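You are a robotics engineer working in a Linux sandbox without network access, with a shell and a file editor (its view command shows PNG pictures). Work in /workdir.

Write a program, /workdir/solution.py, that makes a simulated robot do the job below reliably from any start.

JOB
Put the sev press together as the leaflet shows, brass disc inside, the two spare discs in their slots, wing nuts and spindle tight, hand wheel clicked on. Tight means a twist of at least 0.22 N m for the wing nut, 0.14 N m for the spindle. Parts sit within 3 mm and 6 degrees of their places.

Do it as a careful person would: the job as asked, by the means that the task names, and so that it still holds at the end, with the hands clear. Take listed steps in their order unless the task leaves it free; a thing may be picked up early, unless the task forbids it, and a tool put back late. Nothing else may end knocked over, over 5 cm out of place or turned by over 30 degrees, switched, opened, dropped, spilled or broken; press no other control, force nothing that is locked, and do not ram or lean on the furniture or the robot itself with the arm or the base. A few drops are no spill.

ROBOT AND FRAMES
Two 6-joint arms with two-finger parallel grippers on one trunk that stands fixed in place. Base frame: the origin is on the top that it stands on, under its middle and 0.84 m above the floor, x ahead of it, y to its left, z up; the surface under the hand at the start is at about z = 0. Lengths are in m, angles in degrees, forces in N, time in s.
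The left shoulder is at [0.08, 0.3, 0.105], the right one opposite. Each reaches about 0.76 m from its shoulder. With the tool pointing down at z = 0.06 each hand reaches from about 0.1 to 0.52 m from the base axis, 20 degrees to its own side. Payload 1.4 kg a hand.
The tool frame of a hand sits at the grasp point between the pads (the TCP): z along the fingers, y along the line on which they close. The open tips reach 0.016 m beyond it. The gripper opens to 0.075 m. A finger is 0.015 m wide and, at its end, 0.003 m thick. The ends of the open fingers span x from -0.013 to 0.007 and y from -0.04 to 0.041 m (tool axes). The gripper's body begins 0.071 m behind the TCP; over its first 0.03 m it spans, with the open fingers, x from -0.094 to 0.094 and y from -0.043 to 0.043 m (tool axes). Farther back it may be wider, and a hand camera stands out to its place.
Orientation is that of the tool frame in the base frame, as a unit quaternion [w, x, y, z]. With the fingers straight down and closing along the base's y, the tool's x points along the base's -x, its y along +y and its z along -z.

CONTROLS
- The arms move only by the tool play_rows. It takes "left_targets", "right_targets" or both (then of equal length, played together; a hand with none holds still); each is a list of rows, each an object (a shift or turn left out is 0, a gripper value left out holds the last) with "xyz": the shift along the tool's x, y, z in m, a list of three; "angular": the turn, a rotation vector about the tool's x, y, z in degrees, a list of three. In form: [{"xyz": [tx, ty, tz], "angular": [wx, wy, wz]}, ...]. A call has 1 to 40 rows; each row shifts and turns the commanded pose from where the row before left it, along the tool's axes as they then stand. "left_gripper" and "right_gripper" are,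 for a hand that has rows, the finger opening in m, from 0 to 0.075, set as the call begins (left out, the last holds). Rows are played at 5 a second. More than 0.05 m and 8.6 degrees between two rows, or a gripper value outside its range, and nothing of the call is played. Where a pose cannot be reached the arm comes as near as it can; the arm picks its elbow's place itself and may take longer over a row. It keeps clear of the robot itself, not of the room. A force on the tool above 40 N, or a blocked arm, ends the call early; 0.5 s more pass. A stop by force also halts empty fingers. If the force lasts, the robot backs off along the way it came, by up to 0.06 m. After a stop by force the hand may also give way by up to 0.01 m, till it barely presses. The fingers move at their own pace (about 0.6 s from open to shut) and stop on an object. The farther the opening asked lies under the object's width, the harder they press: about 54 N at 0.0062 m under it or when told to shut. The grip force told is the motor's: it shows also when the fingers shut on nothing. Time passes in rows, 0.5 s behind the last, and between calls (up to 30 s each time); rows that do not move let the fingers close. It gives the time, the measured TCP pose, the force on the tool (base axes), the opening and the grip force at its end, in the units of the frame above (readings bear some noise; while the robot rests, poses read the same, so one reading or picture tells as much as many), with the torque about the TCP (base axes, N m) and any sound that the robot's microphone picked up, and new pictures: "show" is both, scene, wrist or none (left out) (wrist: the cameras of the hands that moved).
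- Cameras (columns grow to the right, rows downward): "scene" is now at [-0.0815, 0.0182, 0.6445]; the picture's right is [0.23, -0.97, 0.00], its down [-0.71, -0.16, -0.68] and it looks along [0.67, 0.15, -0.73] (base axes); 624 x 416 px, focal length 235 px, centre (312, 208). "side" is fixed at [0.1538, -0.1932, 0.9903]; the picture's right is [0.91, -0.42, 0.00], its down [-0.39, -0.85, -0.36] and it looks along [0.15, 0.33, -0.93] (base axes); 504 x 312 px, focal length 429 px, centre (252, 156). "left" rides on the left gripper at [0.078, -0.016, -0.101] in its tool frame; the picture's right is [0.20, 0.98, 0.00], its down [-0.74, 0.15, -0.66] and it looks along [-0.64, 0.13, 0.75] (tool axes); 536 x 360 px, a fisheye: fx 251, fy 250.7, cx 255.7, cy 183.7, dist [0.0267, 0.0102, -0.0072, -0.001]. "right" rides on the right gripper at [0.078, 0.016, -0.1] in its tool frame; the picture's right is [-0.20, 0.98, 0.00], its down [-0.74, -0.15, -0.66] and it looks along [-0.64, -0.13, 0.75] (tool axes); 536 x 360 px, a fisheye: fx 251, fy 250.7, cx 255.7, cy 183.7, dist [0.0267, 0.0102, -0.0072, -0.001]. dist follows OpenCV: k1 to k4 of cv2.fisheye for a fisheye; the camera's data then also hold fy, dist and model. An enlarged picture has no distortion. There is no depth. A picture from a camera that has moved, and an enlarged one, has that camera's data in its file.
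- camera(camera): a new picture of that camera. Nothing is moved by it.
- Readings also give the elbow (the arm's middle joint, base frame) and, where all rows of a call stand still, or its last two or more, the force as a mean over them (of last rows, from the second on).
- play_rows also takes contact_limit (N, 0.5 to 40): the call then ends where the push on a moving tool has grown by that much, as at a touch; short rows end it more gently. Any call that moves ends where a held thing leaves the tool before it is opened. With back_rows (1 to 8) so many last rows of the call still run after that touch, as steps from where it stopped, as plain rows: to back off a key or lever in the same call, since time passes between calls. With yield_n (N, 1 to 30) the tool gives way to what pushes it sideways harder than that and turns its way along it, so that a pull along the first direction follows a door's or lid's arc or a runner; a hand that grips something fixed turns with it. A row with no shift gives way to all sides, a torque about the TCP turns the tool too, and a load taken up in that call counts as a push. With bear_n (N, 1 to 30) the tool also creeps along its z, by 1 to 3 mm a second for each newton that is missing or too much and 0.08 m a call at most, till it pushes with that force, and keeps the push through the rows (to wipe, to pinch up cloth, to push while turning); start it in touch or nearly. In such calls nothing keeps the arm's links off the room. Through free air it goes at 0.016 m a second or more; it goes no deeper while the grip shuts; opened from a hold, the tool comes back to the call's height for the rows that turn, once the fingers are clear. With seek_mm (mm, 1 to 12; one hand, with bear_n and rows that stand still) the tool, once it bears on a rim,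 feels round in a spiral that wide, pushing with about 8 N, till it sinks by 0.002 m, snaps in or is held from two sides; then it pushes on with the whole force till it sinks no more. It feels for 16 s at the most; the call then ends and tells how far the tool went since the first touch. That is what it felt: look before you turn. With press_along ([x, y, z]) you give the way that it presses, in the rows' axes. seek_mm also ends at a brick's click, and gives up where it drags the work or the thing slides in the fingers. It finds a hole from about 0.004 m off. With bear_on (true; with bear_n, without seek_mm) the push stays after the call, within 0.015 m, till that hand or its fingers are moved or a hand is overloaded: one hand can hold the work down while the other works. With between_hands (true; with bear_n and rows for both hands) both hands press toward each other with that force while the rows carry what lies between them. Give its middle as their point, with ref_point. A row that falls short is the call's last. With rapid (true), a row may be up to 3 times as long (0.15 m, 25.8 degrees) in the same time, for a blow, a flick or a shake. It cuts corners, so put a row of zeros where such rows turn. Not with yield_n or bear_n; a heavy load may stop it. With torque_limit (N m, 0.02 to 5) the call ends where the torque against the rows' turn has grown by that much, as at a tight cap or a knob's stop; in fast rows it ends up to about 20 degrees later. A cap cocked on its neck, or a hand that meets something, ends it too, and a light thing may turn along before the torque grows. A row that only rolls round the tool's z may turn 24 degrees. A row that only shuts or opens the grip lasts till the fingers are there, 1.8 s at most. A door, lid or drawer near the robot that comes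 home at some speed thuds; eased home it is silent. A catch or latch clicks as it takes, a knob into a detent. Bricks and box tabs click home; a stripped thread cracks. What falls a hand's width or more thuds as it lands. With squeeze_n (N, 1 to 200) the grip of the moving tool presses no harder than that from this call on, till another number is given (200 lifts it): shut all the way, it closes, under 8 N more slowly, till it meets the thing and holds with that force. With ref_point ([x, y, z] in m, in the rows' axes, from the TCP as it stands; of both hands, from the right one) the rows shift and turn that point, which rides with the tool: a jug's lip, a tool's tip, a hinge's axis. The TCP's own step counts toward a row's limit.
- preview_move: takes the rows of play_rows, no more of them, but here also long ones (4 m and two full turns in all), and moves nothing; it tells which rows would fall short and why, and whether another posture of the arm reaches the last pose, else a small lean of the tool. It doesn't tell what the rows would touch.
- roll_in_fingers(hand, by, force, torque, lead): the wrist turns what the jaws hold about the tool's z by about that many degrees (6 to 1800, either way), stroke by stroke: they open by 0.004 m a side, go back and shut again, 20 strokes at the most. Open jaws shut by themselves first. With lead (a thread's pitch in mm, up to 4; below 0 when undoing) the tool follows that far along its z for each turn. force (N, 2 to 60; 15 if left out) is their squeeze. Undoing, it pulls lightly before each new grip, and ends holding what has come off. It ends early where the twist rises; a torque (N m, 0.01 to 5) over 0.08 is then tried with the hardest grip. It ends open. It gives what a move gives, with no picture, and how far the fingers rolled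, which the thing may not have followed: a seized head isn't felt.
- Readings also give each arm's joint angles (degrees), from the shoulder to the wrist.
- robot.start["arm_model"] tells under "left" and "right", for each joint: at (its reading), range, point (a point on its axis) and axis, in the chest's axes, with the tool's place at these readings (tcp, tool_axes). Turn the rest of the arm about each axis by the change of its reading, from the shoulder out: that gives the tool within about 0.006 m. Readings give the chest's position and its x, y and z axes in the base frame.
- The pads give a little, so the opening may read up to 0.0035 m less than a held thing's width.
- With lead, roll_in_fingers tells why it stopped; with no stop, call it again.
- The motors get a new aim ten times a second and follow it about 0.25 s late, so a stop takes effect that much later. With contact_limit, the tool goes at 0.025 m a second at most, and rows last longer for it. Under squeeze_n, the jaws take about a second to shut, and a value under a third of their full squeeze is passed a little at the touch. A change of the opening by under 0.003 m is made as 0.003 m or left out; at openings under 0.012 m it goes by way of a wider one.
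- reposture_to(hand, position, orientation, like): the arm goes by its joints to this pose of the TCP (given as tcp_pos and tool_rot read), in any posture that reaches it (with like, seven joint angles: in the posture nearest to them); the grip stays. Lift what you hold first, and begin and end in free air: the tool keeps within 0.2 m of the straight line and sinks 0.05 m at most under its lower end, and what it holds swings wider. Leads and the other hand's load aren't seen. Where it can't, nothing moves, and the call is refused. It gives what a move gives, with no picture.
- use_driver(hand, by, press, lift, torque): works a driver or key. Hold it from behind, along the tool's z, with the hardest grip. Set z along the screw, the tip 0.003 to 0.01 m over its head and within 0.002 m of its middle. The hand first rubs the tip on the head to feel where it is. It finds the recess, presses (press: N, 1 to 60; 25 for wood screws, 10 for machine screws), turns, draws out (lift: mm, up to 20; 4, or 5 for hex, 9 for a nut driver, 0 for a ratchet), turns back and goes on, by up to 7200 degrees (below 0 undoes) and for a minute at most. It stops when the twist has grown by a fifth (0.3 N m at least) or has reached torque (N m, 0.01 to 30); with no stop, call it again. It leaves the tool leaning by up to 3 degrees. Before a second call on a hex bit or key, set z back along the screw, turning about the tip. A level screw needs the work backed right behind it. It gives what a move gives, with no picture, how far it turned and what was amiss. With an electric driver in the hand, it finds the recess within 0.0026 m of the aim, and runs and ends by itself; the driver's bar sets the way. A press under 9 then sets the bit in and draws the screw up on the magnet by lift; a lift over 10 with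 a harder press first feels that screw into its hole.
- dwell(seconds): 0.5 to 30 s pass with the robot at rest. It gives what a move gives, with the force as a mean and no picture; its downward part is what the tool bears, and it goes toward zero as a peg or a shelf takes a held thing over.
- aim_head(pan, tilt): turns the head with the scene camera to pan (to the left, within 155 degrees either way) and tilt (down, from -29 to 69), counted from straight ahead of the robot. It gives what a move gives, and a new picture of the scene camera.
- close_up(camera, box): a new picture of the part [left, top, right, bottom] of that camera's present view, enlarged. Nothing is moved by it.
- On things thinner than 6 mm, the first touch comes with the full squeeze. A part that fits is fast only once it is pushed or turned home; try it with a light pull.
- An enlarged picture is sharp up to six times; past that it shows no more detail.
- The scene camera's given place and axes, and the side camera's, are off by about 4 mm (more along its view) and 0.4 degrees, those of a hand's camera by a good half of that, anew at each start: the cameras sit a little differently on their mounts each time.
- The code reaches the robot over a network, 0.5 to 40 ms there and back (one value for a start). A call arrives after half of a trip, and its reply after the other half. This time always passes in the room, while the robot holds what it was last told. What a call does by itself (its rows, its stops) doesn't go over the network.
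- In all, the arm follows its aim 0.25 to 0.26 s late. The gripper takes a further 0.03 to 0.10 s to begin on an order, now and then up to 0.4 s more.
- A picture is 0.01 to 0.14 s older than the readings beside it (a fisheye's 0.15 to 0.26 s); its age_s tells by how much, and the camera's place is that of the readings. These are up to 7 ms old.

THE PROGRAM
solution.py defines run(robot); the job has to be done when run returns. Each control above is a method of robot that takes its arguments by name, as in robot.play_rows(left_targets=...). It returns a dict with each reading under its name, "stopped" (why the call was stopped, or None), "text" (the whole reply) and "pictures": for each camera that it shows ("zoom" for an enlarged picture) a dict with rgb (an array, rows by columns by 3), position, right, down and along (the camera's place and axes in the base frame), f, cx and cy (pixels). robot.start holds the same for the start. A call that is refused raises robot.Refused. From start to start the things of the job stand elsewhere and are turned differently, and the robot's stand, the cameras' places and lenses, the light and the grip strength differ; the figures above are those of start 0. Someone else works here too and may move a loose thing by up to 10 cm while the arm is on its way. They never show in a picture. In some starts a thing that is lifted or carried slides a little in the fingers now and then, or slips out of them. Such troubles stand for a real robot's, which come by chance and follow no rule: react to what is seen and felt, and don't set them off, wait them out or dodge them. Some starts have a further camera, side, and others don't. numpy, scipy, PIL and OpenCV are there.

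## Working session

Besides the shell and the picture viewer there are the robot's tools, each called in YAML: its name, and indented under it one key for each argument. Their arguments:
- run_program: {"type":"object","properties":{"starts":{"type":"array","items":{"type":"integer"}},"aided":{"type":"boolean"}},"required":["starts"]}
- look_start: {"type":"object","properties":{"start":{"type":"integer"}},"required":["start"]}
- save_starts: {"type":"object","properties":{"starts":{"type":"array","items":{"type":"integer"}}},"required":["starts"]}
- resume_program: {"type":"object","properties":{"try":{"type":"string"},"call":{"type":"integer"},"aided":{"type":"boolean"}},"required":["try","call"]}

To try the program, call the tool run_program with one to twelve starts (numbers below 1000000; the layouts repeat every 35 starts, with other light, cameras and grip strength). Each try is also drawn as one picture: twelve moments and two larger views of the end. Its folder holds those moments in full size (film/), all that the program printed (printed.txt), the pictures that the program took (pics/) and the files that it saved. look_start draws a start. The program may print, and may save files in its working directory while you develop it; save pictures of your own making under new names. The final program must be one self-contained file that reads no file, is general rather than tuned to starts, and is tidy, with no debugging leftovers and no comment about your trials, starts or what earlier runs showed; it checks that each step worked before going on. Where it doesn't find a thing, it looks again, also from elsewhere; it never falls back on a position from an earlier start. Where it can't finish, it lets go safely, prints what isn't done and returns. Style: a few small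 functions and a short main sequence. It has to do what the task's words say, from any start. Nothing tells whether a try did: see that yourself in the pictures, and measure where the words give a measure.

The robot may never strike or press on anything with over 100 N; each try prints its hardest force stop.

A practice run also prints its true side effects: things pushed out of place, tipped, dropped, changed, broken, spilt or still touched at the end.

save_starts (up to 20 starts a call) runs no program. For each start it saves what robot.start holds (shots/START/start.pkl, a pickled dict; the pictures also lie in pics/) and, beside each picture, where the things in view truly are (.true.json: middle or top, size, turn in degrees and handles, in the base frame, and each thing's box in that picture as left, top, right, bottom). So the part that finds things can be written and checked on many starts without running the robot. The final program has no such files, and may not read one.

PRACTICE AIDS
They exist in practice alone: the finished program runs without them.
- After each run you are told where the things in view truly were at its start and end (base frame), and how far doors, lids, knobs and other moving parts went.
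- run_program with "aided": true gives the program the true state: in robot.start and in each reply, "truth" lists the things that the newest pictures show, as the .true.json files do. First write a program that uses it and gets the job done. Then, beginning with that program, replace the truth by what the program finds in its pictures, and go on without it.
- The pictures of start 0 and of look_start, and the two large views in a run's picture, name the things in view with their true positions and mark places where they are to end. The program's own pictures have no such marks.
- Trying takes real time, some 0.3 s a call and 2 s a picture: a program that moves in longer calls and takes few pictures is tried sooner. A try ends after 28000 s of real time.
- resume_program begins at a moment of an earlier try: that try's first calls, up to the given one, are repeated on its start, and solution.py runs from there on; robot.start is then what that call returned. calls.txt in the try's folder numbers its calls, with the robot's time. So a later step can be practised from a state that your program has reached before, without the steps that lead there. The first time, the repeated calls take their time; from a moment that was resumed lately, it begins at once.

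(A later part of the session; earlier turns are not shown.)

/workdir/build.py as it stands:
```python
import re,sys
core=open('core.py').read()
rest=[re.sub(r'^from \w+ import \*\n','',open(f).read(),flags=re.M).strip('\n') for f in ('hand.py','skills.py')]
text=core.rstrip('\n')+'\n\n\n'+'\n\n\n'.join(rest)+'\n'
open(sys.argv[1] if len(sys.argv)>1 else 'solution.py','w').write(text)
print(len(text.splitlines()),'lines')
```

```bash
cd /workdir; ls; wc -l core.py hand.py skills.py dbg.py build.py; cat skills.py
```

```text
__pycache__
ba.py
build.py
col.py
core.py
dbg.py
dev.py
drops.py
drops2.py
fall.py
fing.py
fit.py
geo.py
hand.py
judge.py
kin.py
mont.py
off.py
old
pics
pist.py
plan.py
runs
shots
showlog.py
skills.py
solution.py
start0
t1.py
t10.py
t11.py
t12.py
t13.py
t14.py
t15.py
t16.py
t17.py
t18.py
t19.py
t2.py
t20.py
t21.py
t22.py
t23.py
t24.py
t25.py
t26.py
t27.py
t28.py
t29.py
t3.py
t30.py
t31.py
t32.py
t33.py
t34.py
t35.py
t36.py
t37.py
t38.py
t4.py
t40.py
t41.py
t42.py
t43.py
t44.py
t45.py
t46.py
t47.py
t48.py
t49.py
t5.py
t6.py
t7.py
t8.py
t9.py
tmp
vis.py
  542 core.py
  336 hand.py
  638 skills.py
   72 dbg.py
    6 build.py
 1594 total
from hand import *

# --------------------------------------------------------- finding and taking


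class Grip:
    """How a part is taken: a point of the part goes to a spot of the pads, as seen at the part's seat.

    It fits again after a turn of the part by period.
    """

    def __init__(self, point, yaw, lean, width, spot=(0, 8), tilt=0, squeeze=30, period=10):
        self.point, self.width, self.squeeze, self.period = np.array(point, float), width, squeeze, period
        self.spot = np.array([spot[0], 0, spot[1]], float)
        self.axes = frame(point, (0, 0, yaw))
        self.tool = tool_pose(point, yaw, lean, tilt) @ frame(-self.spot)


GRIPS = {
    'bowl': Grip((-30, 8, 19), -105, 0, 4, spot=(-3, 8), tilt=15),
    'disc': Grip((0, 0, 40), 0, 0, 3, period=180),
    'spacer': Grip((0, 0, 43), -30, 38, 19.7, spot=(0, 9)),
    'cradle': Grip((-19.8, -19.8, 12.5), -45, 31, 3.4, spot=(2.3, 11.3), squeeze=45, period=180),
    'brass disc': Grip((0, 0, 1.5), -90, 37, 51, spot=(2, 11), squeeze=20),
    'ring': Grip((0, 23.5, 2), 0, 17, 4, spot=(1, 11), squeeze=15, period=90),
    'barrel': Grip((0, 0, 58), -40, 18, 51),
    'piston': Grip((0, 0, 47), -40, 26, 14, spot=(0, 10)),
    'bridge': Grip((0, 0, 14), -62, 27, 25.8, spot=(2, 13), period=180),
    'nut': Grip((0, 0, 7), 0, 28, 14.4, spot=(2, 13), period=180),
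    'spindle': Grip((0, 0, 39), -10, 30, 26.7, spot=(0, 9), period=30),
    'wheel': Grip((0, 0, 16), -35, 30, 45, spot=(0, 9), period=45),
}
# For parts that have fallen over or lie awkwardly.
LEANS = (20, 35, 50, 60, 70, 80, 90, 105, 5, -15, -30, -45, -60, -75, -90, 120, -110, 135, -130)
SPARE_GRIPS = {
    'bowl': [Grip((-30, 8, 19), -105, lean, 4, spot=(-1, 9), tilt=15) for lean in (0, 15, -15, 30)],
    'disc': [Grip((0, 0, 40), 0, lean, 3) for lean in (0, 20, -20)]
    + [Grip((0, 0, 25.5), 90, lean, 51, spot=(0, 10)) for lean in LEANS[:4]],
    'spacer': [Grip((0, 0, z), 0, lean, 19.7, spot=(0, 10)) for z in (40, 28) for lean in LEANS],
    'cradle': [Grip((-19.8, side * 19.8, 12.5), side * 45, lean, 3.4, spot=(2.3, 11.3), squeeze=45, period=180)
               for side in (-1, 1) for lean in (31, 20, 40)],
    'brass disc': [Grip((0, 0, 1.5), -90, lean, 51, spot=(5.3, 13), squeeze=20) for lean in (25, 37, 15, 0)],
    'ring': [Grip((0, 23.5, 2), 0, lean, 4, spot=(4, 12.5), squeeze=15) for lean in (17, 25, 0)],
    'barrel': [Grip((0, 0, 52), 0, lean, 51) for lean in LEANS],
    'piston': [Grip((0, 0, 47), 0, lean, 14, spot=(0, 10)) for lean in LEANS],
    'bridge': [Grip((0, 0, 14), yaw, lean, 25.8, spot=(2, 13), period=180) for yaw in range(-90, 91, 20) for lean in LEANS[:2]],
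    'nut': [Grip((0, 0, 7), 0, lean, 14.4, spot=(2, 13), period=180) for lean in LEANS]
    + [Grip((0, 0, 14), 90, lean, 34.4, spot=(0, 11.5), period=180) for lean in LEANS],
    'spindle': [Grip((0, 0, 39), 0, lean, 26.7, spot=(0, 9), period=30) for lean in LEANS],
    'wheel': [Grip((0, 0, 16), 0, lean, 45, spot=(0, 9), period=45) for lean in LEANS],
}
TWO_SIDED, LONG, FLAT = ('disc', 'spacer', 'brass disc', 'ring', 'barrel'), ('cradle', 'bridge'), ('brass disc', 'ring')


def kind_of(name):
    return HOLDERS[name][0]


def grip_of(name):
    return GRIPS[kind_of(name)]


def middle_of(kind):
    """The axes at a part's middle, with z along its own axis."""
    heights = np.concatenate([solid.corners[:, 2] for solid in SHAPES[kind]])
    return raised(UPRIGHT if kind == 'disc' else np.eye(4), (heights.min() + heights.max()) / 2)


def likenesses(kind, period):
    """The turns that leave a part looking the same."""
    return [middle_of(kind) @ frame(turn=(flip, 0, 0)) @ spin(turn) @ inv(middle_of(kind))
            for flip in ((0, 180) if kind in TWO_SIDED else (0,)) for turn in range(0, 360, period)]


def spot_on(scene, name):
    """The middle and the radius of an enlarged picture of a body."""
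    corners = np.concatenate([solid.corners for solid in scene.shape[name]])
    centre = (corners.min(0) + corners.max(0)) / 2
    return apply(scene.pose(name), centre), norm(corners - centre, axis=1).max() + 12


def standing_guesses(hand, name, yaws):
    """The likeliest places, round its last one, where a missed thing may stand."""
    scene, was = hand.scene, hand.scene.local[name]
    taken = [scene.local[other][:2, 3] for other in HOLDERS
             if other != name and scene.parent[other] == 'mat' and hand.fits.get(other, 0) > PRESENT]
    floors = {floor_at(name, frame(place)) for place in ((0, 0, 0), (999, 0, 0), HOLDERS.get(name, (0,) * 4)[1:])}
    centres = [frame((*was[:2, 3], floor), (0, 0, yaw_of(was))) for floor in floors]
    return best_of([(score, pose) for centre in centres for score, pose in search(*hand.shot, scene.shape[name], centre, 110, yaws)
                    if abs(floor_at(name, pose) - pose[2, 3]) < 1 and all(norm(pose[:2, 3] - place) > 15 for place in taken)], 4)


def yaws_of(scene, name):
    period = grip_of(name).period if name in HOLDERS else 60
    return np.arange(-period / 2, period / 2, max(3, 300 / spot_on(scene, name)[1])) if period > 45 else (0,)


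def fit_at(hand, name, pose, sigma):
    hand.scene.put(name, 'mat', pose, sigma)
    return hand.look(spot_on(hand.scene, name)).get(name, 0)


def find_standing(hand, name):
    """Looks for a missed thing in enlarged pictures: in its old place, shifted, and also turned. Whether it is found."""
    scene, was = hand.scene, hand.scene.local[name]
    if fit_at(hand, name, was, STANDING) > PRESENT:
        return True
    for yaws in ((0,), yaws_of(scene, name)):
        tried = [(fit_at(hand, name, pose, MOVED), scene.local[name]) for pose in standing_guesses(hand, name, yaws)]
        fit, pose = max(tried, key=lambda item: item[0], default=(0, was))
        scene.put(name, 'mat', pose if fit > SURE else was, STANDING)
        if fit > SURE:
            return True
    return False


def attitudes(kind):
    """Poses of a part that cover the ways in which it may lie, with its middle over the origin."""
    corners = np.concatenate([solid.corners for solid in SHAPES[kind]])
    step = np.clip(800 / norm(np.ptp(corners, axis=0)), 10, 20)
    rolls = range(-42, 43, 6) if kind in LONG else range(0, 180, 20) if kind == 'nut' else [0]
    for tilt in np.arange(0, 35 if kind in LONG else 95 if kind in TWO_SIDED else 130, step):
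        for way, roll in product(np.linspace(0, 360, 1 + int(360 * np.sin(np.radians(tilt)) / step), endpoint=False), rolls):
            pose = spin(way) @ frame(turn=(0, tilt, 0)) @ spin(roll - way) @ inv(middle_of(kind))
            yield raised(pose, -apply(pose, corners)[:, 2].min())


def fallen_guesses(hand, name):
    """The likeliest poses of a lost part, on the mat or up on the press, where the view has changed since it was seen."""
    scene, found = hand.scene, []
    changes = Changes(*hand.shot, *hand.before[name], (scene.shape['fingers'], inv(scene.local['camera'])))
    surface, poses = cloud(scene.shape[name], 3), list(attitudes(kind_of(name)))
    for ray, level in product(changes.spots(scene.local[name][:3, 3], 4), (MAT_TOP, 22, 50, 78, 105, 130, 155)):
        x, y, _ = changes.on_level(ray, level + 12)
        if level == MAT_TOP or abs(x) < 70 and abs(y) < 90:
            found += [changes.match(scene.shape[name], surface, frame((x, y, level)) @ pose) for pose in poses]
    return best_of([fit for fit in found if fit[0] > 15], 16)


def weigh(name, pose, shots):
    """Fits a guess to the pictures from several views. Returns how much edge bears it out, its fit and its pose."""
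    for loose in (1, 0.4):
        sigma, middle, cov, counts, fits = loose * LOOSE, middle_of(kind_of(name)), None, [], []
        for scene, pictures in shots:
            scene, slot = deepcopy(scene), scene.slots[name]
            scene.put(name, 'mat', pose, sigma, middle)
            scene.cov[slot, slot] = scene.cov[slot, slot] if cov is None else cov
            fits.append(scene.update(pictures, [name], REACHES).get(name, 0))
            counts.append(len(scene.visible_edges(pictures[0], [name], 2).get(name, [()])[0]))
            pose, cov = scene.local[name], scene.cov[slot, slot] + 0.1 * np.eye(6)
    return np.dot(counts, np.subtract(fits, 0.35)), np.dot(counts, fits) / (sum(counts) + 10), pose


def settled(name, pose):
    """A measured pose, put right where it is close to resting upright or on the ground."""
    kind = kind_of(name)
    for same in likenesses(kind, 360):
        if (pose @ same)[2, 2] > 0.995 and abs((pose @ same)[2, 3] - floor_at(name, pose)) < 3:
            return frame((*(pose @ same)[:2, 3], floor_at(name, pose)), (0, 0, yaw_of(pose @ same)))
    gap = apply(pose, cloud(SHAPES[kind]))[:, 2].min() - floor_at(name, pose)
    return raised(pose, -gap) if gap < 2 else pose


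def views_of(scene, name):
    """Views that show all places where a part may be. The piston's seat shows only from right above."""
    return VIEWS + [scene.local['base'] @ SEATS[name].at(SEATS[name].clear) @ grip_of(name).tool] * (name == 'piston')


def find_lost(hand, name):
    """Looks for a lost part from all views: in its holder, in its seat, standing elsewhere or fallen over."""
    scene, shots = hand.scene, []
    poses = [frame(HOLDERS[name][1:]), scene.local['base'] @ SEATS[name].at(SEATS[name].pose[2, 3] + 4 * (kind_of(name) in THREADS))]
    for view in views_of(scene, name):
        view_from(hand, view, 20)
        poses += standing_guesses(hand, name, yaws_of(scene, name))[:2]
        if view is VIEWS[0] and name in hand.before:
            poses[:0] = fallen_guesses(hand, name)
        places = [scene.pose('mat') @ frame((pose @ middle_of(kind_of(name)))[:3, 3]) for pose in poses]
        spots = [(place[:3, 3], spot_on(scene, name)[1] + 15) for place in best_of([(0, place) for place in places], 5)]
        shots.append((deepcopy(scene), hand.pictures(*spots)))
    _, fit, pose = max((weigh(name, pose, shots) for pose in poses), key=lambda result: result[0])
    if fit < SURE:
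        raise Trouble(f'the {name} is not in sight')
    scene.put(name, 'mat', settled(name, pose), LOOSE / 4, middle_of(kind_of(name)))
    hand.lost.discard(name)


def locate(hand, name):
    """Makes sure from above where the base and the loose parts stand; for this part, also from other sides."""
    scene = hand.scene
    scene.doubt('base', (0.3, 0.3, 0, 0, 0, 0.2))
    for view in VIEWS:
        fits = view_from(hand, view, 20)
        loose = [thing for thing in HOLDERS if scene.parent[thing] == 'mat' and thing not in hand.lost]
        if view is VIEWS[0]:
            hand.before.update({thing: hand.shot for thing in loose if fits.get(thing, 0) > PRESENT and in_holder(scene, thing)})
        missed = [thing for thing in ('base', *loose) if fits.get(thing, thing != name) < PRESENT and not find_standing(hand, thing)]
        if name not in missed and 'base' not in missed:
            break
    if 'base' in missed:
        raise Trouble('the base is not in sight')
    if name in missed:
        hand.lose(name)
    if name in hand.lost:
        find_lost(hand, name)


def in_holder(scene, name):
    return bool(norm(scene.local[name][:3, 3] - HOLDERS[name][1:]) < 5)


def seat_for(scene, name, grip):
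    """The part's seat, turned and with its release raised so that the hand has room with this grip, or None."""
    seat, kind = copy(SEATS[name]), kind_of(name)
    turns = range(0, 360, 360 if kind in FLAT else 180 if kind in LONG or kind == 'disc' else 15)
    poses = sorted((seat.pose @ spin(turn) for turn in turns), key=lambda pose: abs(yaw_of(pose @ grip.axes) + 35))
    maps = [Obstacles(scene, grip.width + 15, margin, without=[name]) for margin in (4, 0)]
    for seat.release, obstacles, seat.pose in product([seat.release, *np.arange(seat.release + 20, seat.entry - 25, 20)], maps, poses):
        if obstacles.allows([scene.pose('base') @ seat.at(z) @ grip.tool for z in (seat.release, seat.entry, seat.clear)]):
            return seat
    return None


def free_grips(scene, name, grips):
    """Those of the grips that the hand can take, the roomiest first, each with the turn of the part at which it fits."""
    part, grips, without = scene.pose(name), list(grips), [name] + ['stands'] * in_holder(scene, name)
    for margin in (14, 9, 5, 2, 0):
        maps = {width: Obstacles(scene, min(width + 16, 75), margin, without) for width in {grip.width for grip in grips}}
        for grip in grips[:]:
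            for same in sorted(likenesses(kind_of(name), grip.period), key=lambda same: norm(turn_of(part @ same @ grip.axes))):
                tool = part @ same @ grip.tool
                if abs(tool[2, 1]) < 0.8 and maps[grip.width].allows([above(tool, height) for height in (0, 20, 45)]):
                    grips.remove(grip)
                    yield grip, same
                    break


def choose_grip(scene, name):
    """A grip that serves both where the part is and at its seat, the usual one if possible: (grip, turn, seat) or None."""
    for grip, same in free_grips(scene, name, [grip_of(name)]):
        return grip, same, SEATS[name]
    for grip, same in free_grips(scene, name, SPARE_GRIPS[kind_of(name)]):
        if seat := seat_for(scene, name, grip):
            return grip, same, seat
    return None


def see(hand, name):
    if hand.look(spot_on(hand.scene, name)).get(name, 0) < PRESENT:
        hand.lost.add(name)
        raise Trouble(f'the {name} is not where it was thought to be')


def grasp(hand, name, grip, same, seat=None):
    scene, opening, hand.seat = hand.scene, min(grip.width + 16, 75), seat
    scene.doubt(name, STANDING)
    hand.travel(above(scene.pose(name) @ same @ grip.tool, 45), opening)
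    see(hand, name)
    hand.move(above(scene.pose(name) @ same @ grip.tool, 12), step=12, rest=1)
    see(hand, name)
    hand.approach(scene.pose(name) @ same @ grip.tool, [grip.spot], 0.7, 0.7)
    hand.play([], width=0, rest=4, squeeze_n=grip.squeeze)
    if not 0.5 * grip.width < hand.width < grip.width + 2.5:
        hand.play([], width=opening, rest=2)
        raise Trouble(f'the fingers have missed the {name}')
    hand.held, hand.grip, hand.taken_at = name, grip, scene.pose(name) @ same
    held = inv(hand.pose) @ hand.taken_at
    held[1, 3] -= apply(held, grip.point)[1]
    scene.put(name, 'tool', held, np.array([0.4, 0.3, 0.4, 0.7, 1.5, 1]) * (1 if grip is grip_of(name) else 3), grip.axes)
< truncated lines 356-375 >
...ve(raised(hand.pose, -3), touching=True)
    release(hand, 'mat')
    scene.put(name, 'mat', inv(scene.pose('mat')) @ place, MOVED)


def free_places(scene, name):
    """Poses of a part, lying as it does but turned about the upright, on free ground of the mat."""
    ground, chance = Obstacles(scene, 0, 20, without=[name]), np.random.default_rng(0)
    surface, middle = cloud(scene.shape[name]), (scene.pose(name) @ middle_of(kind_of(name)))[:3, 3]
    for _ in range(600):
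        spot = apply(scene.pose('mat'), (chance.uniform(-140, 0), chance.uniform(-80, 280), 0))
        pose = frame(spot, (0, 0, chance.uniform(0, 360))) @ frame(-middle) @ scene.pose(name)
        pose = raised(pose, MAT_TOP - apply(pose, surface)[:, 2].min())
        if ground.clear(apply(pose, surface)):
            yield pose


def lay_aside(hand, name):
    """Moves a part that lies awkwardly to a place from which it can be taken to its seat."""
    trial = deepcopy(hand.scene)
    grips = list(free_grips(trial, name, SPARE_GRIPS[kind_of(name)]))[:4]
    for place in islice(free_places(hand.scene, name), 60 * bool(grips)):
        trial.put(name, 'mat', inv(trial.pose('mat')) @ place, STANDING)
        for grip, same in grips:
            room = Obstacles(trial, min(grip.width + 16, 75), 5, without=[name])
            if room.allows([above(place @ same @ grip.tool, height) for height in (0, 45)]):
                if not choose_grip(trial, name):
                    break
                grasp(hand, name, grip, same)
                hand.move(raised(hand.pose, 45), step=12)
                return set_down(hand, place @ same)
    raise Trouble(f'no room to take the {name}')


def take(hand, name):
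    if not choose_grip(hand.scene, name):
        lay_aside(hand, name)
        locate(hand, name)
    choice = choose_grip(hand.scene, name)
    if not choice:
        raise Trouble(f'no room to take the {name}')
    grasp(hand, name, *choice)


# ------------------------------------------------------------------- placing

class Seat:
    """Where a part ends on the base. Heights of its foot: clear of all, where it starts in, where it is let go."""

    def __init__(self, x, y, z, clear, entry, release, yaw=0, tilt=0, keys=((0, 0, 0),)):
        self.pose, self.clear, self.entry, self.release = frame((x, y, z), (0, 0, yaw)), clear, entry, release
        self.tilt, self.keys = frame(turn=(tilt, 0, 0)), np.array(keys, float)

    def at(self, height):
        return raised(self.pose, height - self.pose[2, 3]) @ self.tilt


HOLES = ((0, POST_Y, 0), (0, -POST_Y, 0))
# In the order of the leaflet.
SEATS = {
    'bowl': Seat(0, 0, 22, 45, 24, 22),
    'star disc': Seat(-49, 32, 22, 48, 35, 22, yaw=-90, tilt=2),
    'ribbon disc': Seat(-49, -32, 22, 48, 35, 22, yaw=-90, tilt=2),
    'first spacer': Seat(0, -POST_Y, 22, 186, 155, 44),
    'second spacer': Seat(0, POST_Y, 22, 186, 155, 44),
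    'cradle': Seat(0, 0, 72, 186, 155, 73, keys=HOLES),
    'brass disc': Seat(0, 0, 77.6, 115, 99, 94.5, tilt=18),
    'ring': Seat(0, 0, 80.6, 111, 99, 92, tilt=15),
    'barrel': Seat(0, 0, 83.7, 105, 90.5, 83.7),
    'piston': Seat(0, 0, 80.6, 167, 153, 99),
    'bridge': Seat(0, 0, 155, 188, 176.5, 155, keys=HOLES),
    'first nut': Seat(0, POST_Y, 163.3, 190, 176, 169, yaw=10),
    'second nut': Seat(0, -POST_Y, 163.3, 190, 176, 169, yaw=-10),
    'spindle': Seat(0, 0, 143.5, 185, 173, 153.5),
    'wheel': Seat(0, 0, 191.3, 218, 204, 193),
}


def on_base(scene, name):
    return inv(scene.pose('base')) @ scene.pose(name)


def holding_at(hand, height):
    """The tool's pose that puts the held part in line with its seat, its foot at this height."""
    scene = hand.scene
    return scene.pose('base') @ hand.seat.at(height) @ inv(scene.local[hand.held])


def line_up(hand, name, height, within=0.5, aside=(0, 0)):
    scene = hand.scene
    hand.approach(frame((*aside, 0)) @ holding_at(hand, height), apply(scene.local[name], hand.seat.keys), within)


def look_at_seat(hand, name):
    scene, seat = hand.scene, hand.seat
    return hand.look(spot_on(scene, name), (apply(scene.pose('base') @ seat.at(seat.entry), seat.keys[0]), 30))


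def bring(hand, name):
    """Lifts the held part and carries it over its seat."""
    scene, seat = hand.scene, hand.seat
    hand.move(raised(hand.pose, 45), step=12)
    hand.travel(holding_at(hand, seat.clear))
    scene.doubt(name, (0.5, 0.2, 0.5, 0.3, 1, 0.5), hand.grip.axes)
    look_at_seat(hand, name)
    line_up(hand, name, seat.clear - 4, 1.3)


def press_in(hand, name, direction):
    """Presses the lined-up part down; if it catches on the rim, slides it to and fro there. Whether it went in."""
    scene, seat, start = hand.scene, hand.seat, hand.pose
    side = apply(spin(direction), (5, 0, 0))
    sweep = [frame(k * side) @ raised(start, -6) for k in (0, -1, 1, 0)]
    for stops in ([], sweep):
        hand.move(*stops, raised(start, -12), step=2, touching=True, rest=1)
        if on_base(scene, name)[2, 3] < max(seat.entry - 4, (seat.entry + seat.release) / 2):
            return True
    return False


def insert(hand, name):
    """Lines the held part up over the rim of its seat and lowers it in; if it catches, lifts it and tries again."""
    scene, seat = hand.scene, hand.seat
    for count in range(10):
        hand.move(holding_at(hand, seat.entry + 8), step=6)
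        look_at_seat(hand, name)
        line_up(hand, name, seat.entry + 2, aside=apply(spin(137 * count), (0.5 * np.sqrt(count), 0, 0))[:2])
        if press_in(hand, name, yaw_of(scene.pose(name) @ hand.grip.axes) + 60 * count):
            hand.move(holding_at(hand, seat.release - 3), step=8, touching=True, rest=1)
            return
        scene.doubt(name, (0.2, 0.1, 0.2, 0.3, 0.7, 0.3), hand.grip.axes)
    hand.move(holding_at(hand, seat.clear), step=8)
    raise Trouble(f'the {name} does not go in')


def dip(hand, name):
    """A flat part as wide as the cup goes in with its far edge first, up to the cup's wall."""
    scene, seat = hand.scene, hand.seat
    hand.move(holding_at(hand, seat.entry + 4), step=6)
    look_at_seat(hand, name)
    line_up(hand, name, seat.release, aside=(0, 1))
    hand.move(frame((0, -3, 0)) @ hand.pose, touching=True, rest=1)


def seated(hand, name):
    """Looks whether the part sits in its seat."""
    scene, seat = hand.scene, SEATS[name]
    scene.put(name, 'base', seat.pose, (1, 1, 0.5, 1.5, 1.5, 2))
    fit = hand.look(spot_on(scene, name)).get(name, 0)
    off = inv(seat.pose) @ on_base(scene, name)
    return fit > PRESENT and norm(off[:2, 3]) < 2.8 and abs(off[2, 3]) < 2.5 and norm(turn_of(off)[:2]) < 5.5


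def stir(hand):
    """Moves the barrel about in its cup, so that a piston that rests on the ring's lip slips off it."""
    scene, grip = hand.scene, GRIPS['barrel']
    start, goal = hand.pose, scene.pose('base') @ SEATS['barrel'].pose @ grip.tool
    hand.travel(raised(goal, 30), 67)
    hand.look(spot_on(scene, 'barrel'))
    goal = scene.pose('base') @ SEATS['barrel'].pose @ grip.tool
    hand.approach(goal, [grip.spot])
    hand.play([], width=0, rest=4, squeeze_n=grip.squeeze)
    hand.move(*[frame((x, y, 0)) @ goal for x, y in circle(4.5, corners=8)[[*range(8)] * 2]], goal, step=3, touching=True, rest=1)
    hand.play([], width=67, rest=2)
    hand.move(raised(goal, 30), start, step=10, rest=1)


def check_seat(hand, name):
    """Looks at the part in its seat, in doubt also from other sides."""
    for stirs_left in reversed(range(4 if name == 'piston' else 1)):
        if seated(hand, name):
            return
        if stirs_left:
            stir(hand)
    for view in views_of(hand.scene, name):
        view_from(hand, view)
        if seated(hand, name):
            return
    hand.lose(name)
    raise Trouble(f'the {name} does not sit right')


def click_on(hand, name):
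    """Presses the held part straight down, harder and harder, till it clicks."""
    scene, start, hand.heard = hand.scene, hand.pose, ''
    angles, point = scene.angles + scene.offsets, scene.pose(name)[:3, 3]
    hand.play([], width=0, rest=2, squeeze_n=55, touching=True)
    for force in range(8, 41, 4):
        if 'snap' not in hand.heard:
            hand.move(scene.kinematics.pressing(angles, point, force) @ scene.local['tool'], step=4, rest=1, touching=True)
    hand.move(start, step=8, rest=1, touching=True)
    if 'snap' not in hand.heard:
        hand.move(holding_at(hand, SEATS[name].clear), step=8)
        raise Trouble(f'the {name} does not click on')


# ------------------------------------------------------------------ screwing

# Pitch, the turn after which a grip fits again, the opening that clears the part, and the torque to reach.
THREADS = {'nut': (1, 90, 46, 0.4), 'spindle': (1.5, 30, 40, 0.3)}
THREADED = (0.15, 0.15, 0.6, 0.3, 0.3, 5)


def tool_yaw(hand):
    return yaw_of(hand.pose @ spin(90)) - 90


def round_axis(scene, name, yaw, sink=0):
    """The tool's pose, at any yaw in the room, in the grip of a screw that stands in its thread."""
    grip = grip_of(name)
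    return frame(scene.pose(name)[:3, 3] - (0, 0, sink), (0, 0, yaw - yaw_of(grip.axes))) @ grip.tool


def swing(hand, name, start, end, sink=0, **options):
    yaws = np.linspace(start, end, 1 + int(np.ceil(abs(end - start) / 8)))[1:]
    return hand.play([round_axis(hand.scene, name, yaw, sink) for yaw in yaws], **options)


def twist(hand, name, end, sink):
    """Grips the screw and turns it to the end of the stroke, in small steps where it resists. Whether it is tight."""
    torque = THREADS[kind_of(name)][3]
    stopped = swing(hand, name, tool_yaw(hand), end, sink, width=0, squeeze_n=45, wait=1, rest=1, touching=True,
                    torque_limit=0.6 * torque)
    felt = [hand.reply['left_wrist_torque'][2]]
    if stopped or felt[0] > 0.5 * torque:
        for yaw in np.arange(tool_yaw(hand), end - 8, -4):
            swing(hand, name, yaw, yaw - 4, sink, rest=2, touching=True)
            felt.append(hand.reply['left_wrist_torque'][2])
            if min(felt[-2:]) > torque:
                return True
    return False


def in_thread(scene, name, height, yaw):
    pose = frame((*SEATS[name].pose[:2, 3], height), (0, 0, yaw - yaw_of(scene.pose('base'))))
    scene.put(name, 'base', pose, THREADED)


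def follow_screw(hand, name):
    """Looks how far the screw has got; it may have lagged behind the fingers, or stand at another height."""
    expected = hand.scene.local[name]
    hand.look(spot_on(hand.scene, name))
    if kind_of(name) == 'nut':
        hand.choose(name, [expected @ spin(lag) for lag in range(0, 40, 8)], THREADED)
    if hand.fits.get(name, 0) < PRESENT + 0.1:
        hand.choose(name, [raised(expected, rise) @ spin(lag) for rise in range(-8, 9, 2) for lag in (0, 12, 24)], THREADED)
    if hand.fits.get(name, 0) < PRESENT - 0.1:
        hand.lose(name)
        raise Trouble(f'the {name} is not in its thread')


def set_on(hand, name, latest):
    """Sets the open fingers round the screw, as far back in the stroke as its shape allows."""
    scene, grip = hand.scene, grip_of(name)
    follow_screw(hand, name)
    yaw = latest - (latest - yaw_of(scene.pose(name) @ grip.axes)) % THREADS[kind_of(name)][1]
    if abs(yaw - tool_yaw(hand)) > 5:
        swing(hand, name, tool_yaw(hand), yaw)
    hand.approach(round_axis(scene, name, tool_yaw(hand)), [grip.spot], 1.5, 1.5, 3)


def screw_down(hand, name):
    """Turns the screw down in strokes about the direction from the shoulder, where the wrist has most room."""
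    scene, seat = hand.scene, SEATS[name]
    pitch, _, opening, _ = THREADS[kind_of(name)]
    x, y, _ = scene.pose(name)[:3, 3] - scene.kinematics.points[0]
    middle, gripped, hand.held = np.degrees(np.arctan2(y, x)), hand.held, None
    in_thread(scene, name, on_base(scene, name)[2, 3], yaw_of(scene.pose(name)))
    if not gripped:
        hand.travel(raised(round_axis(scene, name, middle + 44), 30), opening)
        follow_screw(hand, name)
        hand.move(round_axis(scene, name, middle + 44), step=10, rest=1)
        set_on(hand, name, middle + 57)
    for _ in range(60):
        start, height = tool_yaw(hand), on_base(scene, name)[2, 3]
        tight = twist(hand, name, middle - 47, 2.5 if height > seat.release - 1 else 0.5)
        turn = tool_yaw(hand) - start
        in_thread(scene, name, height + pitch * turn / 360, yaw_of(scene.pose(name)) + turn)
        swing(hand, name, tool_yaw(hand), middle + 44, width=opening, wait=1, rest=1)
        set_on(hand, name, middle + 57)
        if tight and on_base(scene, name)[2, 3] < seat.pose[2, 3] + 2:
            hand.move(raised(hand.pose, 25), step=8)
            return
    raise Trouble(f'the {name} does not get tight')


# ------------------------------------------------------------------- the job

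def at_seat(scene, name):
    """Whether a part stands upright where it goes, at most a thread's length too high."""
    off = inv(SEATS[name].pose) @ on_base(scene, name) @ middle_of(kind_of(name))
    off = inv(middle_of(kind_of(name))) @ off
    return norm(off[:3, 3]) < (12 if kind_of(name) in THREADS else 4) and abs(off[2, 2]) > 0.98


def deliver(hand, name):
    """Takes a part to its seat. Only a screw in its usual grip stays in the fingers."""
    take(hand, name)
    bring(hand, name)
    (dip if kind_of(name) in FLAT else insert)(hand, name)
    if name == 'wheel':
        click_on(hand, name)
    if kind_of(name) not in THREADS or hand.grip is not grip_of(name):
        release(hand, 'base')


def mount(hand, name):
    locate(hand, name)
    if not at_seat(hand.scene, name) or name == 'wheel' and 'snap' not in hand.heard:
        deliver(hand, name)
    if kind_of(name) in THREADS:
        screw_down(hand, name)
    else:
        check_seat(hand, name)


def back_off(hand):
    """Sets down what the hand holds where it was taken, and lifts the hand."""
    with suppress(Trouble, hand.robot.Refused):
        if hand.held:
            set_down(hand, hand.taken_at)
    with suppress(Trouble, hand.robot.Refused):
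        if not Obstacles(hand.scene, hand.width, 14).clear_for(hand.pose):
            hand.move(raised(hand.pose, 40), step=10)


def persist(hand, name, tries=4):
    for left in reversed(range(tries)):
        try:
            return mount(hand, name)
        except (Trouble, hand.robot.Refused) as trouble:
            print(f'{name}: {trouble}')
            back_off(hand)
            if not left or hand.held:
                raise


def run(robot):
    hand, left = Hand(robot), list(SEATS)
    try:
        find_kit(hand)
        gauge_camera(hand)
        survey(hand)
        while left:
            persist(hand, left[0])
            left.pop(0)
        view_from(hand, VIEWS[0])
    except (Trouble, robot.Refused) as trouble:
        print(f'Stopped: {trouble}.')
    print('Not done: ' + ', '.join(left) if left else 'The press is put together.')
```

```bash
cd /workdir; cat hand.py
```

```text
from core import *

# ----------------------------------------------------------------- the kit

DOWN = np.diag([-1.0, 1, -1, 1])
CAMERA_BODY = [Solid(circle(19, 88, -18, 8), -131, -93), Solid(rect(-15, 88, -20, 6), -142, -112)]
MOTOR_ROOM = np.array([(0, 84, -45), (0, 50, -45), (0, 50, -45)])
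MAT_TOP = 8
GIVE = 2.5
MAT = [Solid(rect(-166, 155, -111, 338), 0, MAT_TOP - GIVE)]
FLOUR_BOWL = [Solid(rect(-200, 400, -500, -150), 0, 90)]
STANDS = ([Solid(rect(x - half, x + half, y + side - 4, y + side + 4), 0, 17)
           for x, y, half, gap in ((37, 235, 29, 14), (37, 305, 23, 14), (115, 235, 25, 40), (115, 5, 25, 40))
           for side in (-gap, gap)]
          + [Solid(rect(14, 70, y - 7, y + 7), 0, 23) for y in (135, 175)]
          + [Solid(circle(radius, -35, y), 0, top) for y, radius, top in ((185, 12, 37), (245, 7, 22), (300, 7, 22))])
LEAFLET = [Solid(rect(185 + height / 4, 600, -60, 400), 0, height + 40) for height in range(0, 200, 40)]

# Each part's shape and its holder on the mat, where it is looked for first.
HOLDERS = {
    'bowl': ('bowl', -120, 295, 8), 'star disc': ('disc', 42, 135, 8), 'ribbon disc': ('disc', 42, 175, 8),
    'first spacer': ('spacer', -35, 245, 8), 'second spacer': ('spacer', -35, 300, 8),
    'cradle': ('cradle', 115, 235, 16), 'brass disc': ('brass disc', 37, 305, 16), 'ring': ('ring', 37, 235, 16),
    'barrel': ('barrel', -120, 195, 8), 'piston': ('piston', -127, 118, 8), 'bridge': ('bridge', 115, 5, 16),
    'first nut': ('nut', -127, -25, 8), 'second nut': ('nut', -127, -75, 8),
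    'spindle': ('spindle', -35, 185, 9), 'wheel': ('wheel', -127, 42, 8)}
STANDING, MOVED = (0.5, 0.5, 0.1, 0.1, 0.1, 0.3), (2, 2, 0.1, 0.1, 0.1, 3)
SLID, LOOSE = np.array([1.5, 0.4, 1.5, 1.5, 3, 3]), np.array([3, 3, 3, 8, 8, 8])
PRESENT, SURE = 0.33, 0.5
REACHES = (5, 4, 3, 2.5, 2, 1.5, 1.5)


def floor_at(name, pose):
    """The height at which a thing stands at this place: in its holder, on the mat or beside it."""
    floor = MAT_TOP if (MAT[0].planes @ (*pose[:2, 3], 1, 1) < 0).all() else 0
    if name == 'base':
        return floor - MAT_TOP
    return HOLDERS[name][3] if norm(pose[:2, 3] - HOLDERS[name][1:3]) < 12 else floor


def tool_pose(point, yaw, lean, tilt=0):
    """The tool at a point, turned by yaw, with its fingers swung forward by lean and to the left by tilt."""
    return frame(point, (0, 0, yaw)) @ frame(turn=(tilt, 0, 0)) @ frame(turn=(0, -lean, 0)) @ DOWN


def above(pose, height):
    """The tool drawn up from a grip, in the plane of its pads."""
    up = np.array([0, 0, 1]) - pose[2, 1] * pose[:3, 1]
    return frame(height * up / norm(up)) @ pose


def cloud(shape, gap=5):
    """Points all over the surface of a shape."""
    points = []
    for solid in shape:
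        ticks = [np.linspace(a, b, 2 + int((b - a) / gap)) for a, b in zip(solid.corners.min(0), solid.corners.max(0))]
        grid = np.stack(np.meshgrid(*ticks), -1).reshape(-1, 3)
        depth, *holes = ((grid @ planes[:, :3].T + planes[:, 3]).max(1) for planes in (solid.planes, *solid.holes))
        points += [grid[(depth < 0.5) & (depth > -gap) & (np.min([-depth, *holes], 0) > -0.5)], solid.corners]
    return np.concatenate(points)


class Obstacles:
    """A map of heights over the mat, with a margin round everything, against which poses of the hand are checked."""

    def __init__(self, scene, width, margin, without=()):
        self.kinematics, self.offsets, self.to_mat = scene.kinematics, scene.offsets, inv(scene.pose('mat'))
        carried = [name for name in scene.shape if scene.parent[name] == 'tool' and name != 'fingers']
        self.points = np.concatenate([cloud(gripper_shape(width) + gripper_shape(max(width - 15, 0)) + CAMERA_BODY)]
                                     + [apply(scene.local[name], cloud(scene.shape[name])) for name in carried])
        self.heights = np.full((700, 700), -GIVE, np.float32)
        self.draw(apply(self.to_mat @ scene.pose(name), solid.corners) for name in scene.shape
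                  if name not in ('fingers', 'mat', *carried, *without) for solid in scene.shape[name])
        disc = cv2.getStructuringElement(cv2.MORPH_ELLIPSE, (margin // 2 * 2 + 1,) * 2)
        self.heights = cv2.dilate(self.heights, disc) + margin * (self.heights > 0).astype(np.float32)
        self.draw(solid.corners for solid in MAT + FLOUR_BOWL + LEAFLET + STANDS * ('stands' not in without))
        self.draw([apply(self.to_mat, at_height(rect(-500, 1500, scene.wall - margin / 2, 1500), 900))])

    def draw(self, things):
        for corners in things:
            layer = np.full_like(self.heights, -GIVE)
            outline = cv2.convexHull(np.rint(corners[:, 1::-1] / 2 + 300).astype(np.int32))
            cv2.fillConvexPoly(layer, outline, float(corners[:, 2].max()))
            self.heights = np.maximum(self.heights, layer)

    def clear(self, points):
        points = apply(self.to_mat, points)
        cells = np.rint(points[:, :2] / 2 + 300).astype(int).clip(0, 699)
        return (points[:, 2] > self.heights[cells[:, 0], cells[:, 1]]).all()

    def clear_for(self, pose):
        return self.clear(apply(pose, self.points))

    def reached(self, poses):
        """Whether the arm reaches all the poses, with its joints clear."""
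        angles = None
        for pose in poses:
            angles = self.kinematics.inverse(pose, angles)
            if angles is None:
                return False
            low, high = self.kinematics.range.T + self.offsets
            motors = self.kinematics.motors(angles)
            if ((angles < low + 1.5).any() or (angles > high - 1.5).any() or not self.clear(motors + MOTOR_ROOM)
                    or norm(apply(pose, CAMERA_BODY[0].centre) - self.kinematics.points[1]) < 80):
                return False
        return True

    def allows(self, poses):
        return all(map(self.clear_for, poses)) and self.reached(poses)


def detour(pose, chance):
    """A random pose above and behind a pose, partly turned toward an easy posture of the arm."""
    point = pose[:3, 3] + (chance.uniform(-80, 10), chance.uniform(-40, 20), 0)
    point[2] = chance.uniform(point[2], max(point[2], 270))
    easy = tool_pose(point, np.degrees(np.arctan2(point[1] - 300, point[0] - 60)), 35)
    return frame(point - pose[:3, 3]) @ pose @ frame(turn=turn_of(inv(pose) @ easy) * min(1, chance.uniform(0, 1.3)))


def chained(stops, step):
    return [pose for a, b in zip(stops, stops[1:]) if apart(a, b) > 0.01 for pose in between(a, b, step)]


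def route(scene, width, goal):
    """A short, free way from the tool's pose to the goal, as a list of stops. Only its ends may be tight."""
    start, chance = scene.pose('tool'), np.random.default_rng(0)
    ways = [[start, raised(start, a), raised(goal, b), goal] for a in (0, 40, 80, 120) for b in (0, 40, 80, 120)]
    ways += [[start, detour(start, chance), detour(goal, chance), goal] for _ in range(300)]
    ways.sort(key=lambda stops: sum(map(apart, stops, stops[1:])))
    for margin, end_margin in ((20, 5), (12, 3), (6, 0)):
        wide, tight = Obstacles(scene, width, margin), Obstacles(scene, width, end_margin)
        for stops in ways:
            poses = chained(stops, 12)
            ends = [min(apart(pose, start), apart(pose, goal)) for pose in poses]
            if (all((wide if end > 70 else tight).clear_for(pose) for pose, end in zip(poses, ends) if end > 15)
                    and wide.reached([pose for pose, end in zip(poses, ends) if end > 15])):
                return stops[1:]
    raise Trouble('no free way')


class Hand:
    """The left arm with its camera. Poses are true poses in the room, as the scene knows them."""

    def __init__(self, robot):
        self.robot, self.held, self.grip, self.seat, self.heard = robot, None, None, None, ''
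        self.lost, self.before = set(), {}
        self.scene = Scene(Kinematics(robot.start), ['mat', 'base', *HOLDERS])
        self.note(robot.start)
        mount = inv(self.reading) @ Picture(robot.start['pictures']['left']).pose
        self.scene.put('camera', 'tool', mount, (1.3, 1.3, 2.5, 0.25, 0.25, 0.25))

    def note(self, reply):
        """Takes in new readings; what was learnt about the old posture fades with the way moved."""
        scene = self.scene
        self.reply, self.reading, self.width = reply, read_pose(reply), reply['left_grip_width'] * 1000
        self.aim, self.heard = self.reading, self.heard + str(reply.get('heard', ''))
        angles = scene.kinematics.inverse(self.reading, scene.angles)
        kept, slot = np.exp(-np.abs(angles - scene.angles).max() / 20), scene.slots['tool']
        scene.angles, scene.shape['fingers'] = angles, gripper_shape(self.width)
        scene.local['tool'] = frame(scene.local['tool'][:3, 3] * kept, turn_of(scene.local['tool']) * kept)
        scene.cov[slot] *= kept
        scene.cov[:, slot] *= kept
        scene.doubt('tool', np.array([0.5, 0.5, 0.5, 0.3, 0.3, 0.3]) * np.sqrt(1 - kept ** 2))

    @property
    def pose(self):
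        return self.scene.pose('tool')

    @property
    def shot(self):
        """The last picture, and the camera's pose over the mat."""
        return self.seen[0], inv(self.scene.pose('mat')) @ self.scene.pose('camera')

    def as_read(self, pose):
        """What the readings will tell when the tool truly is at this pose."""
        scene = self.scene
        angles = scene.kinematics.inverse(pose @ inv(scene.local['tool']), scene.angles)
        if angles is None:
            raise Trouble('out of reach')
        return scene.kinematics.forward(angles - scene.offsets)[0]

    def play(self, poses, width=None, rest=0, touching=False, wait=0, **options):
        """One row to each pose, between rows of waiting and of rest. Returns why it stopped early, or None.

        The arm is soft: in touch, its aim stays beyond where it has got to.
        """
        read = [self.aim] + [self.as_read(pose) for pose in poses]
        read[1:] = [pose for a, b in zip(read, read[1:]) for pose in between(a, b, 48, 8.5)]
        steps = [inv(a) @ b for a, b in zip(read, read[1:])]
        rows = [{'xyz': list(step[:3, 3] / 1000), 'angular': list(turn_of(step))} for step in steps]
        rows = [{}] * wait + rows + [{}] * rest
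        if width is not None:
            options['left_gripper'] = float(np.clip(width, 0, 75)) / 1000
        for first in range(0, len(rows), 40):
            self.note(self.robot.play_rows(left_targets=rows[first:first + 40], **options))
            self.check_hold()
            if self.reply['stopped'] or 'out of reach' in self.reply['text']:
                return self.reply['stopped'] or 'out of reach'
        if touching:
            self.aim = read[-1]

    def check_hold(self):
        if self.held and (self.width < 0.5 * self.grip.width or 'left the tool' in str(self.reply['stopped'])):
            self.lose(self.held)
            raise Slip('it has slipped from the fingers')

    def lose(self, name):
        """A lost part counts as standing below where it was last, till it is found."""
        last = inv(self.scene.pose('mat')) @ self.scene.pose(name)
        self.scene.put(name, 'mat', frame((*last[:2, 3], floor_at(name, last)), (0, 0, yaw_of(last))), MOVED)
        self.held = None
        self.lost.add(name)

    def move(self, *stops, step=30, **options):
        return self.play(chained([self.pose @ inv(self.reading) @ self.aim, *stops], step), **options)

    def approach(self, goal, points, within=0.6, slack=1.0, tries=7):
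        """Comes down on the goal in shrinking steps, steering the points (tool axes) to their places there."""
        middle = np.mean(points, 0)
        for _ in range(tries):
            miss = apply(goal, points) - apply(self.pose, points)
            step, turn = miss.mean(0), turn_of(inv(self.pose) @ goal)
            if norm(miss[:, :2], axis=1).max() < within and -slack < step[2] < 1 and norm(turn) < 1.2:
                return True
            step *= (0.9, 0.9, 0.6 * (step[2] < 0 or step[2] > 1))
            steer = 0.9 if norm(turn) > 0.6 or len(points) > 1 else 0
            self.move(frame(step) @ self.pose @ frame(middle, steer * turn) @ frame(-middle))
        return False

    def travel(self, goal, width=None):
        stopped = self.move(*route(self.scene, max(self.width, width or 0), goal), width=width, rest=1)
        if stopped and (stopped != 'out of reach' or apart(self.pose, goal) > 20):
            raise Trouble(stopped)

    def pictures(self, *spots):
        """The hand camera's picture, and an enlarged one round each (point, radius)."""
        taken = [Picture(self.robot.camera(camera='left')['pictures']['left'])]
        for point, radius in spots:
            seen = apply(inv(self.scene.pose('camera')), point)
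            half = np.clip(radius * taken[0].focal / norm(seen), 40, 150)
            centre = taken[0].project(seen).clip(half, taken[0].size - half)
            box = np.r_[centre - half, centre + half].astype(int).tolist()
            taken.append(Picture(self.robot.close_up(camera='left', box=box)['pictures']['zoom']))
        return taken

    def look(self, *spots, reaches=REACHES):
        """Takes pictures and brings the scene up to date. Returns how well each body fits."""
        scene, self.seen = self.scene, self.pictures(*spots)
        names = [name for name in scene.shape if name != 'fingers']
        if self.held:
            self.follow_held()
        moves = scene.chain('camera')[1][3:]
        unsure = np.sqrt(np.linalg.eigvalsh(moves @ scene.cov @ moves.T).max())
        if unsure > 0.8:
            scene.aim_camera(self.seen[0], names, min(3 * unsure, 8))
            reaches = (8, 6, *reaches)
        self.fits = scene.update(self.seen, names, reaches)
        return self.fits

    def trial(self, name, pose, sigma, axes=np.eye(4)):
        """How well a guess at a body's pose on its parent can be fitted to the last pictures, and the fitted pose."""
        scene = deepcopy(self.scene)
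        scene.put(name, scene.parent[name], pose, sigma, axes)
        return scene.update(self.seen, [name], REACHES).get(name, 0), scene.local[name]

    def choose(self, name, poses, sigma):
        """Of several guesses at a body's pose on its parent, keeps the one that fits best."""
        self.fits[name], pose = max((self.trial(name, pose, sigma) for pose in poses), key=lambda tried: tried[0])
        self.scene.put(name, self.scene.parent[name], pose, sigma)

    def follow_held(self):
        """Where the held part fits poorly, tries whether it has moved in the fingers."""
        scene, name, axes = self.scene, self.held, self.grip.axes
        usual = deepcopy(scene).update(self.seen, [name], REACHES).get(name, 0)
        if usual < 0.7:
            guesses = [scene.local[name], *best_of(scene.slides(self.seen[0], name, axes), 8, 9)]
            tried = [self.trial(name, pose, SLID, axes) for pose in guesses]
            fit, pose = max(tried, key=lambda item: item[0] - 0.003 * apart(item[1], guesses[0]))
            if fit > max(usual + 0.1, SURE):
                scene.put(name, 'tool', pose, SLID / 2, axes)


def find_kit(hand):
    """Finds the mat and the base with the head camera, turning the head if they don't show."""
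    scene, data = hand.scene, hand.robot.start['pictures']['scene']
    for pan in (15, 35, -5, None):
        picture = Picture(data)
        score, pose = max(search(picture, picture.pose, SHAPES['base'][:1] + SHAPES['mat'], frame((360, 120, 0)), 200,
                                 range(-21, 22, 3), 4), key=lambda fit: fit[0])
        if score > 0.45:
            break
        if pan is None:
            raise Trouble('the press base is not in sight')
        data = hand.robot.aim_head(pan=pan, tilt=50)['pictures']['scene']
    scene.put('mat', None, pose, (10, 10, 0.5, 0.1, 0.1, 1.5))
    scene.put('base', 'mat', np.eye(4), STANDING)
    scene.shape.update(mat=SHAPES['mat'], base=SHAPES['base'])
    scene.wall = apply(pose, SHAPES['mat'][0].corners)[:, 1].max()
    for name, (kind, *place) in HOLDERS.items():
        scene.put(name, 'mat', frame(place), STANDING)
        scene.shape[name] = SHAPES[kind]


def gauge_camera(hand):
    """Learns how the camera sits on the hand from the outline of the open fingers."""
    scene = hand.scene
    shapes, scene.shape = scene.shape, {'fingers': finger_outline(hand.width)}
    scene.update(hand.pictures((apply(hand.pose, (0, 0, 5)), 60)), ['fingers'], (10, 8, 6, 4, 3, 2, 1.5, 1.5))
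    scene.shape = shapes


def find_wall(hand):
    """The side wall runs along x beyond the mat. Where its foot doesn't show, it counts as touching the mat."""
    scene, picture = hand.scene, hand.seen[0]
    view, corners = inv(scene.pose('camera')), apply(scene.pose('mat'), SHAPES['mat'][0].corners)
    along, across = np.arange(-60, 200, 2) + corners[:, 0].min(), np.arange(6, 90) + corners[:, 1].max()
    lines = apply(view, np.stack([*np.meshgrid(along, across), np.zeros((len(across), len(along)))], -1))
    scores = picture.agreement(lines, picture.normals(lines[30], np.tile(view[:3, 0], (len(along), 1))))
    scene.wall = across[scores.argmax()] - 2 if scores.max() > 0.4 else across[0]


VIEWS = [tool_pose((-100, 140, 180), -20, 10), tool_pose((-70, 240, 165), 0, 3), tool_pose((-90, 10, 150), -65, 8)]


def view_from(hand, view, width=None):
    hand.travel(hand.scene.pose('mat') @ view, width)
    return hand.look()


def survey(hand):
    """Looks over the kit from several sides, which also gauges the arm."""
    hand.look()
    view_from(hand, VIEWS[1])
    find_wall(hand)
    view_from(hand, VIEWS[0])
    view_from(hand, VIEWS[2])
```

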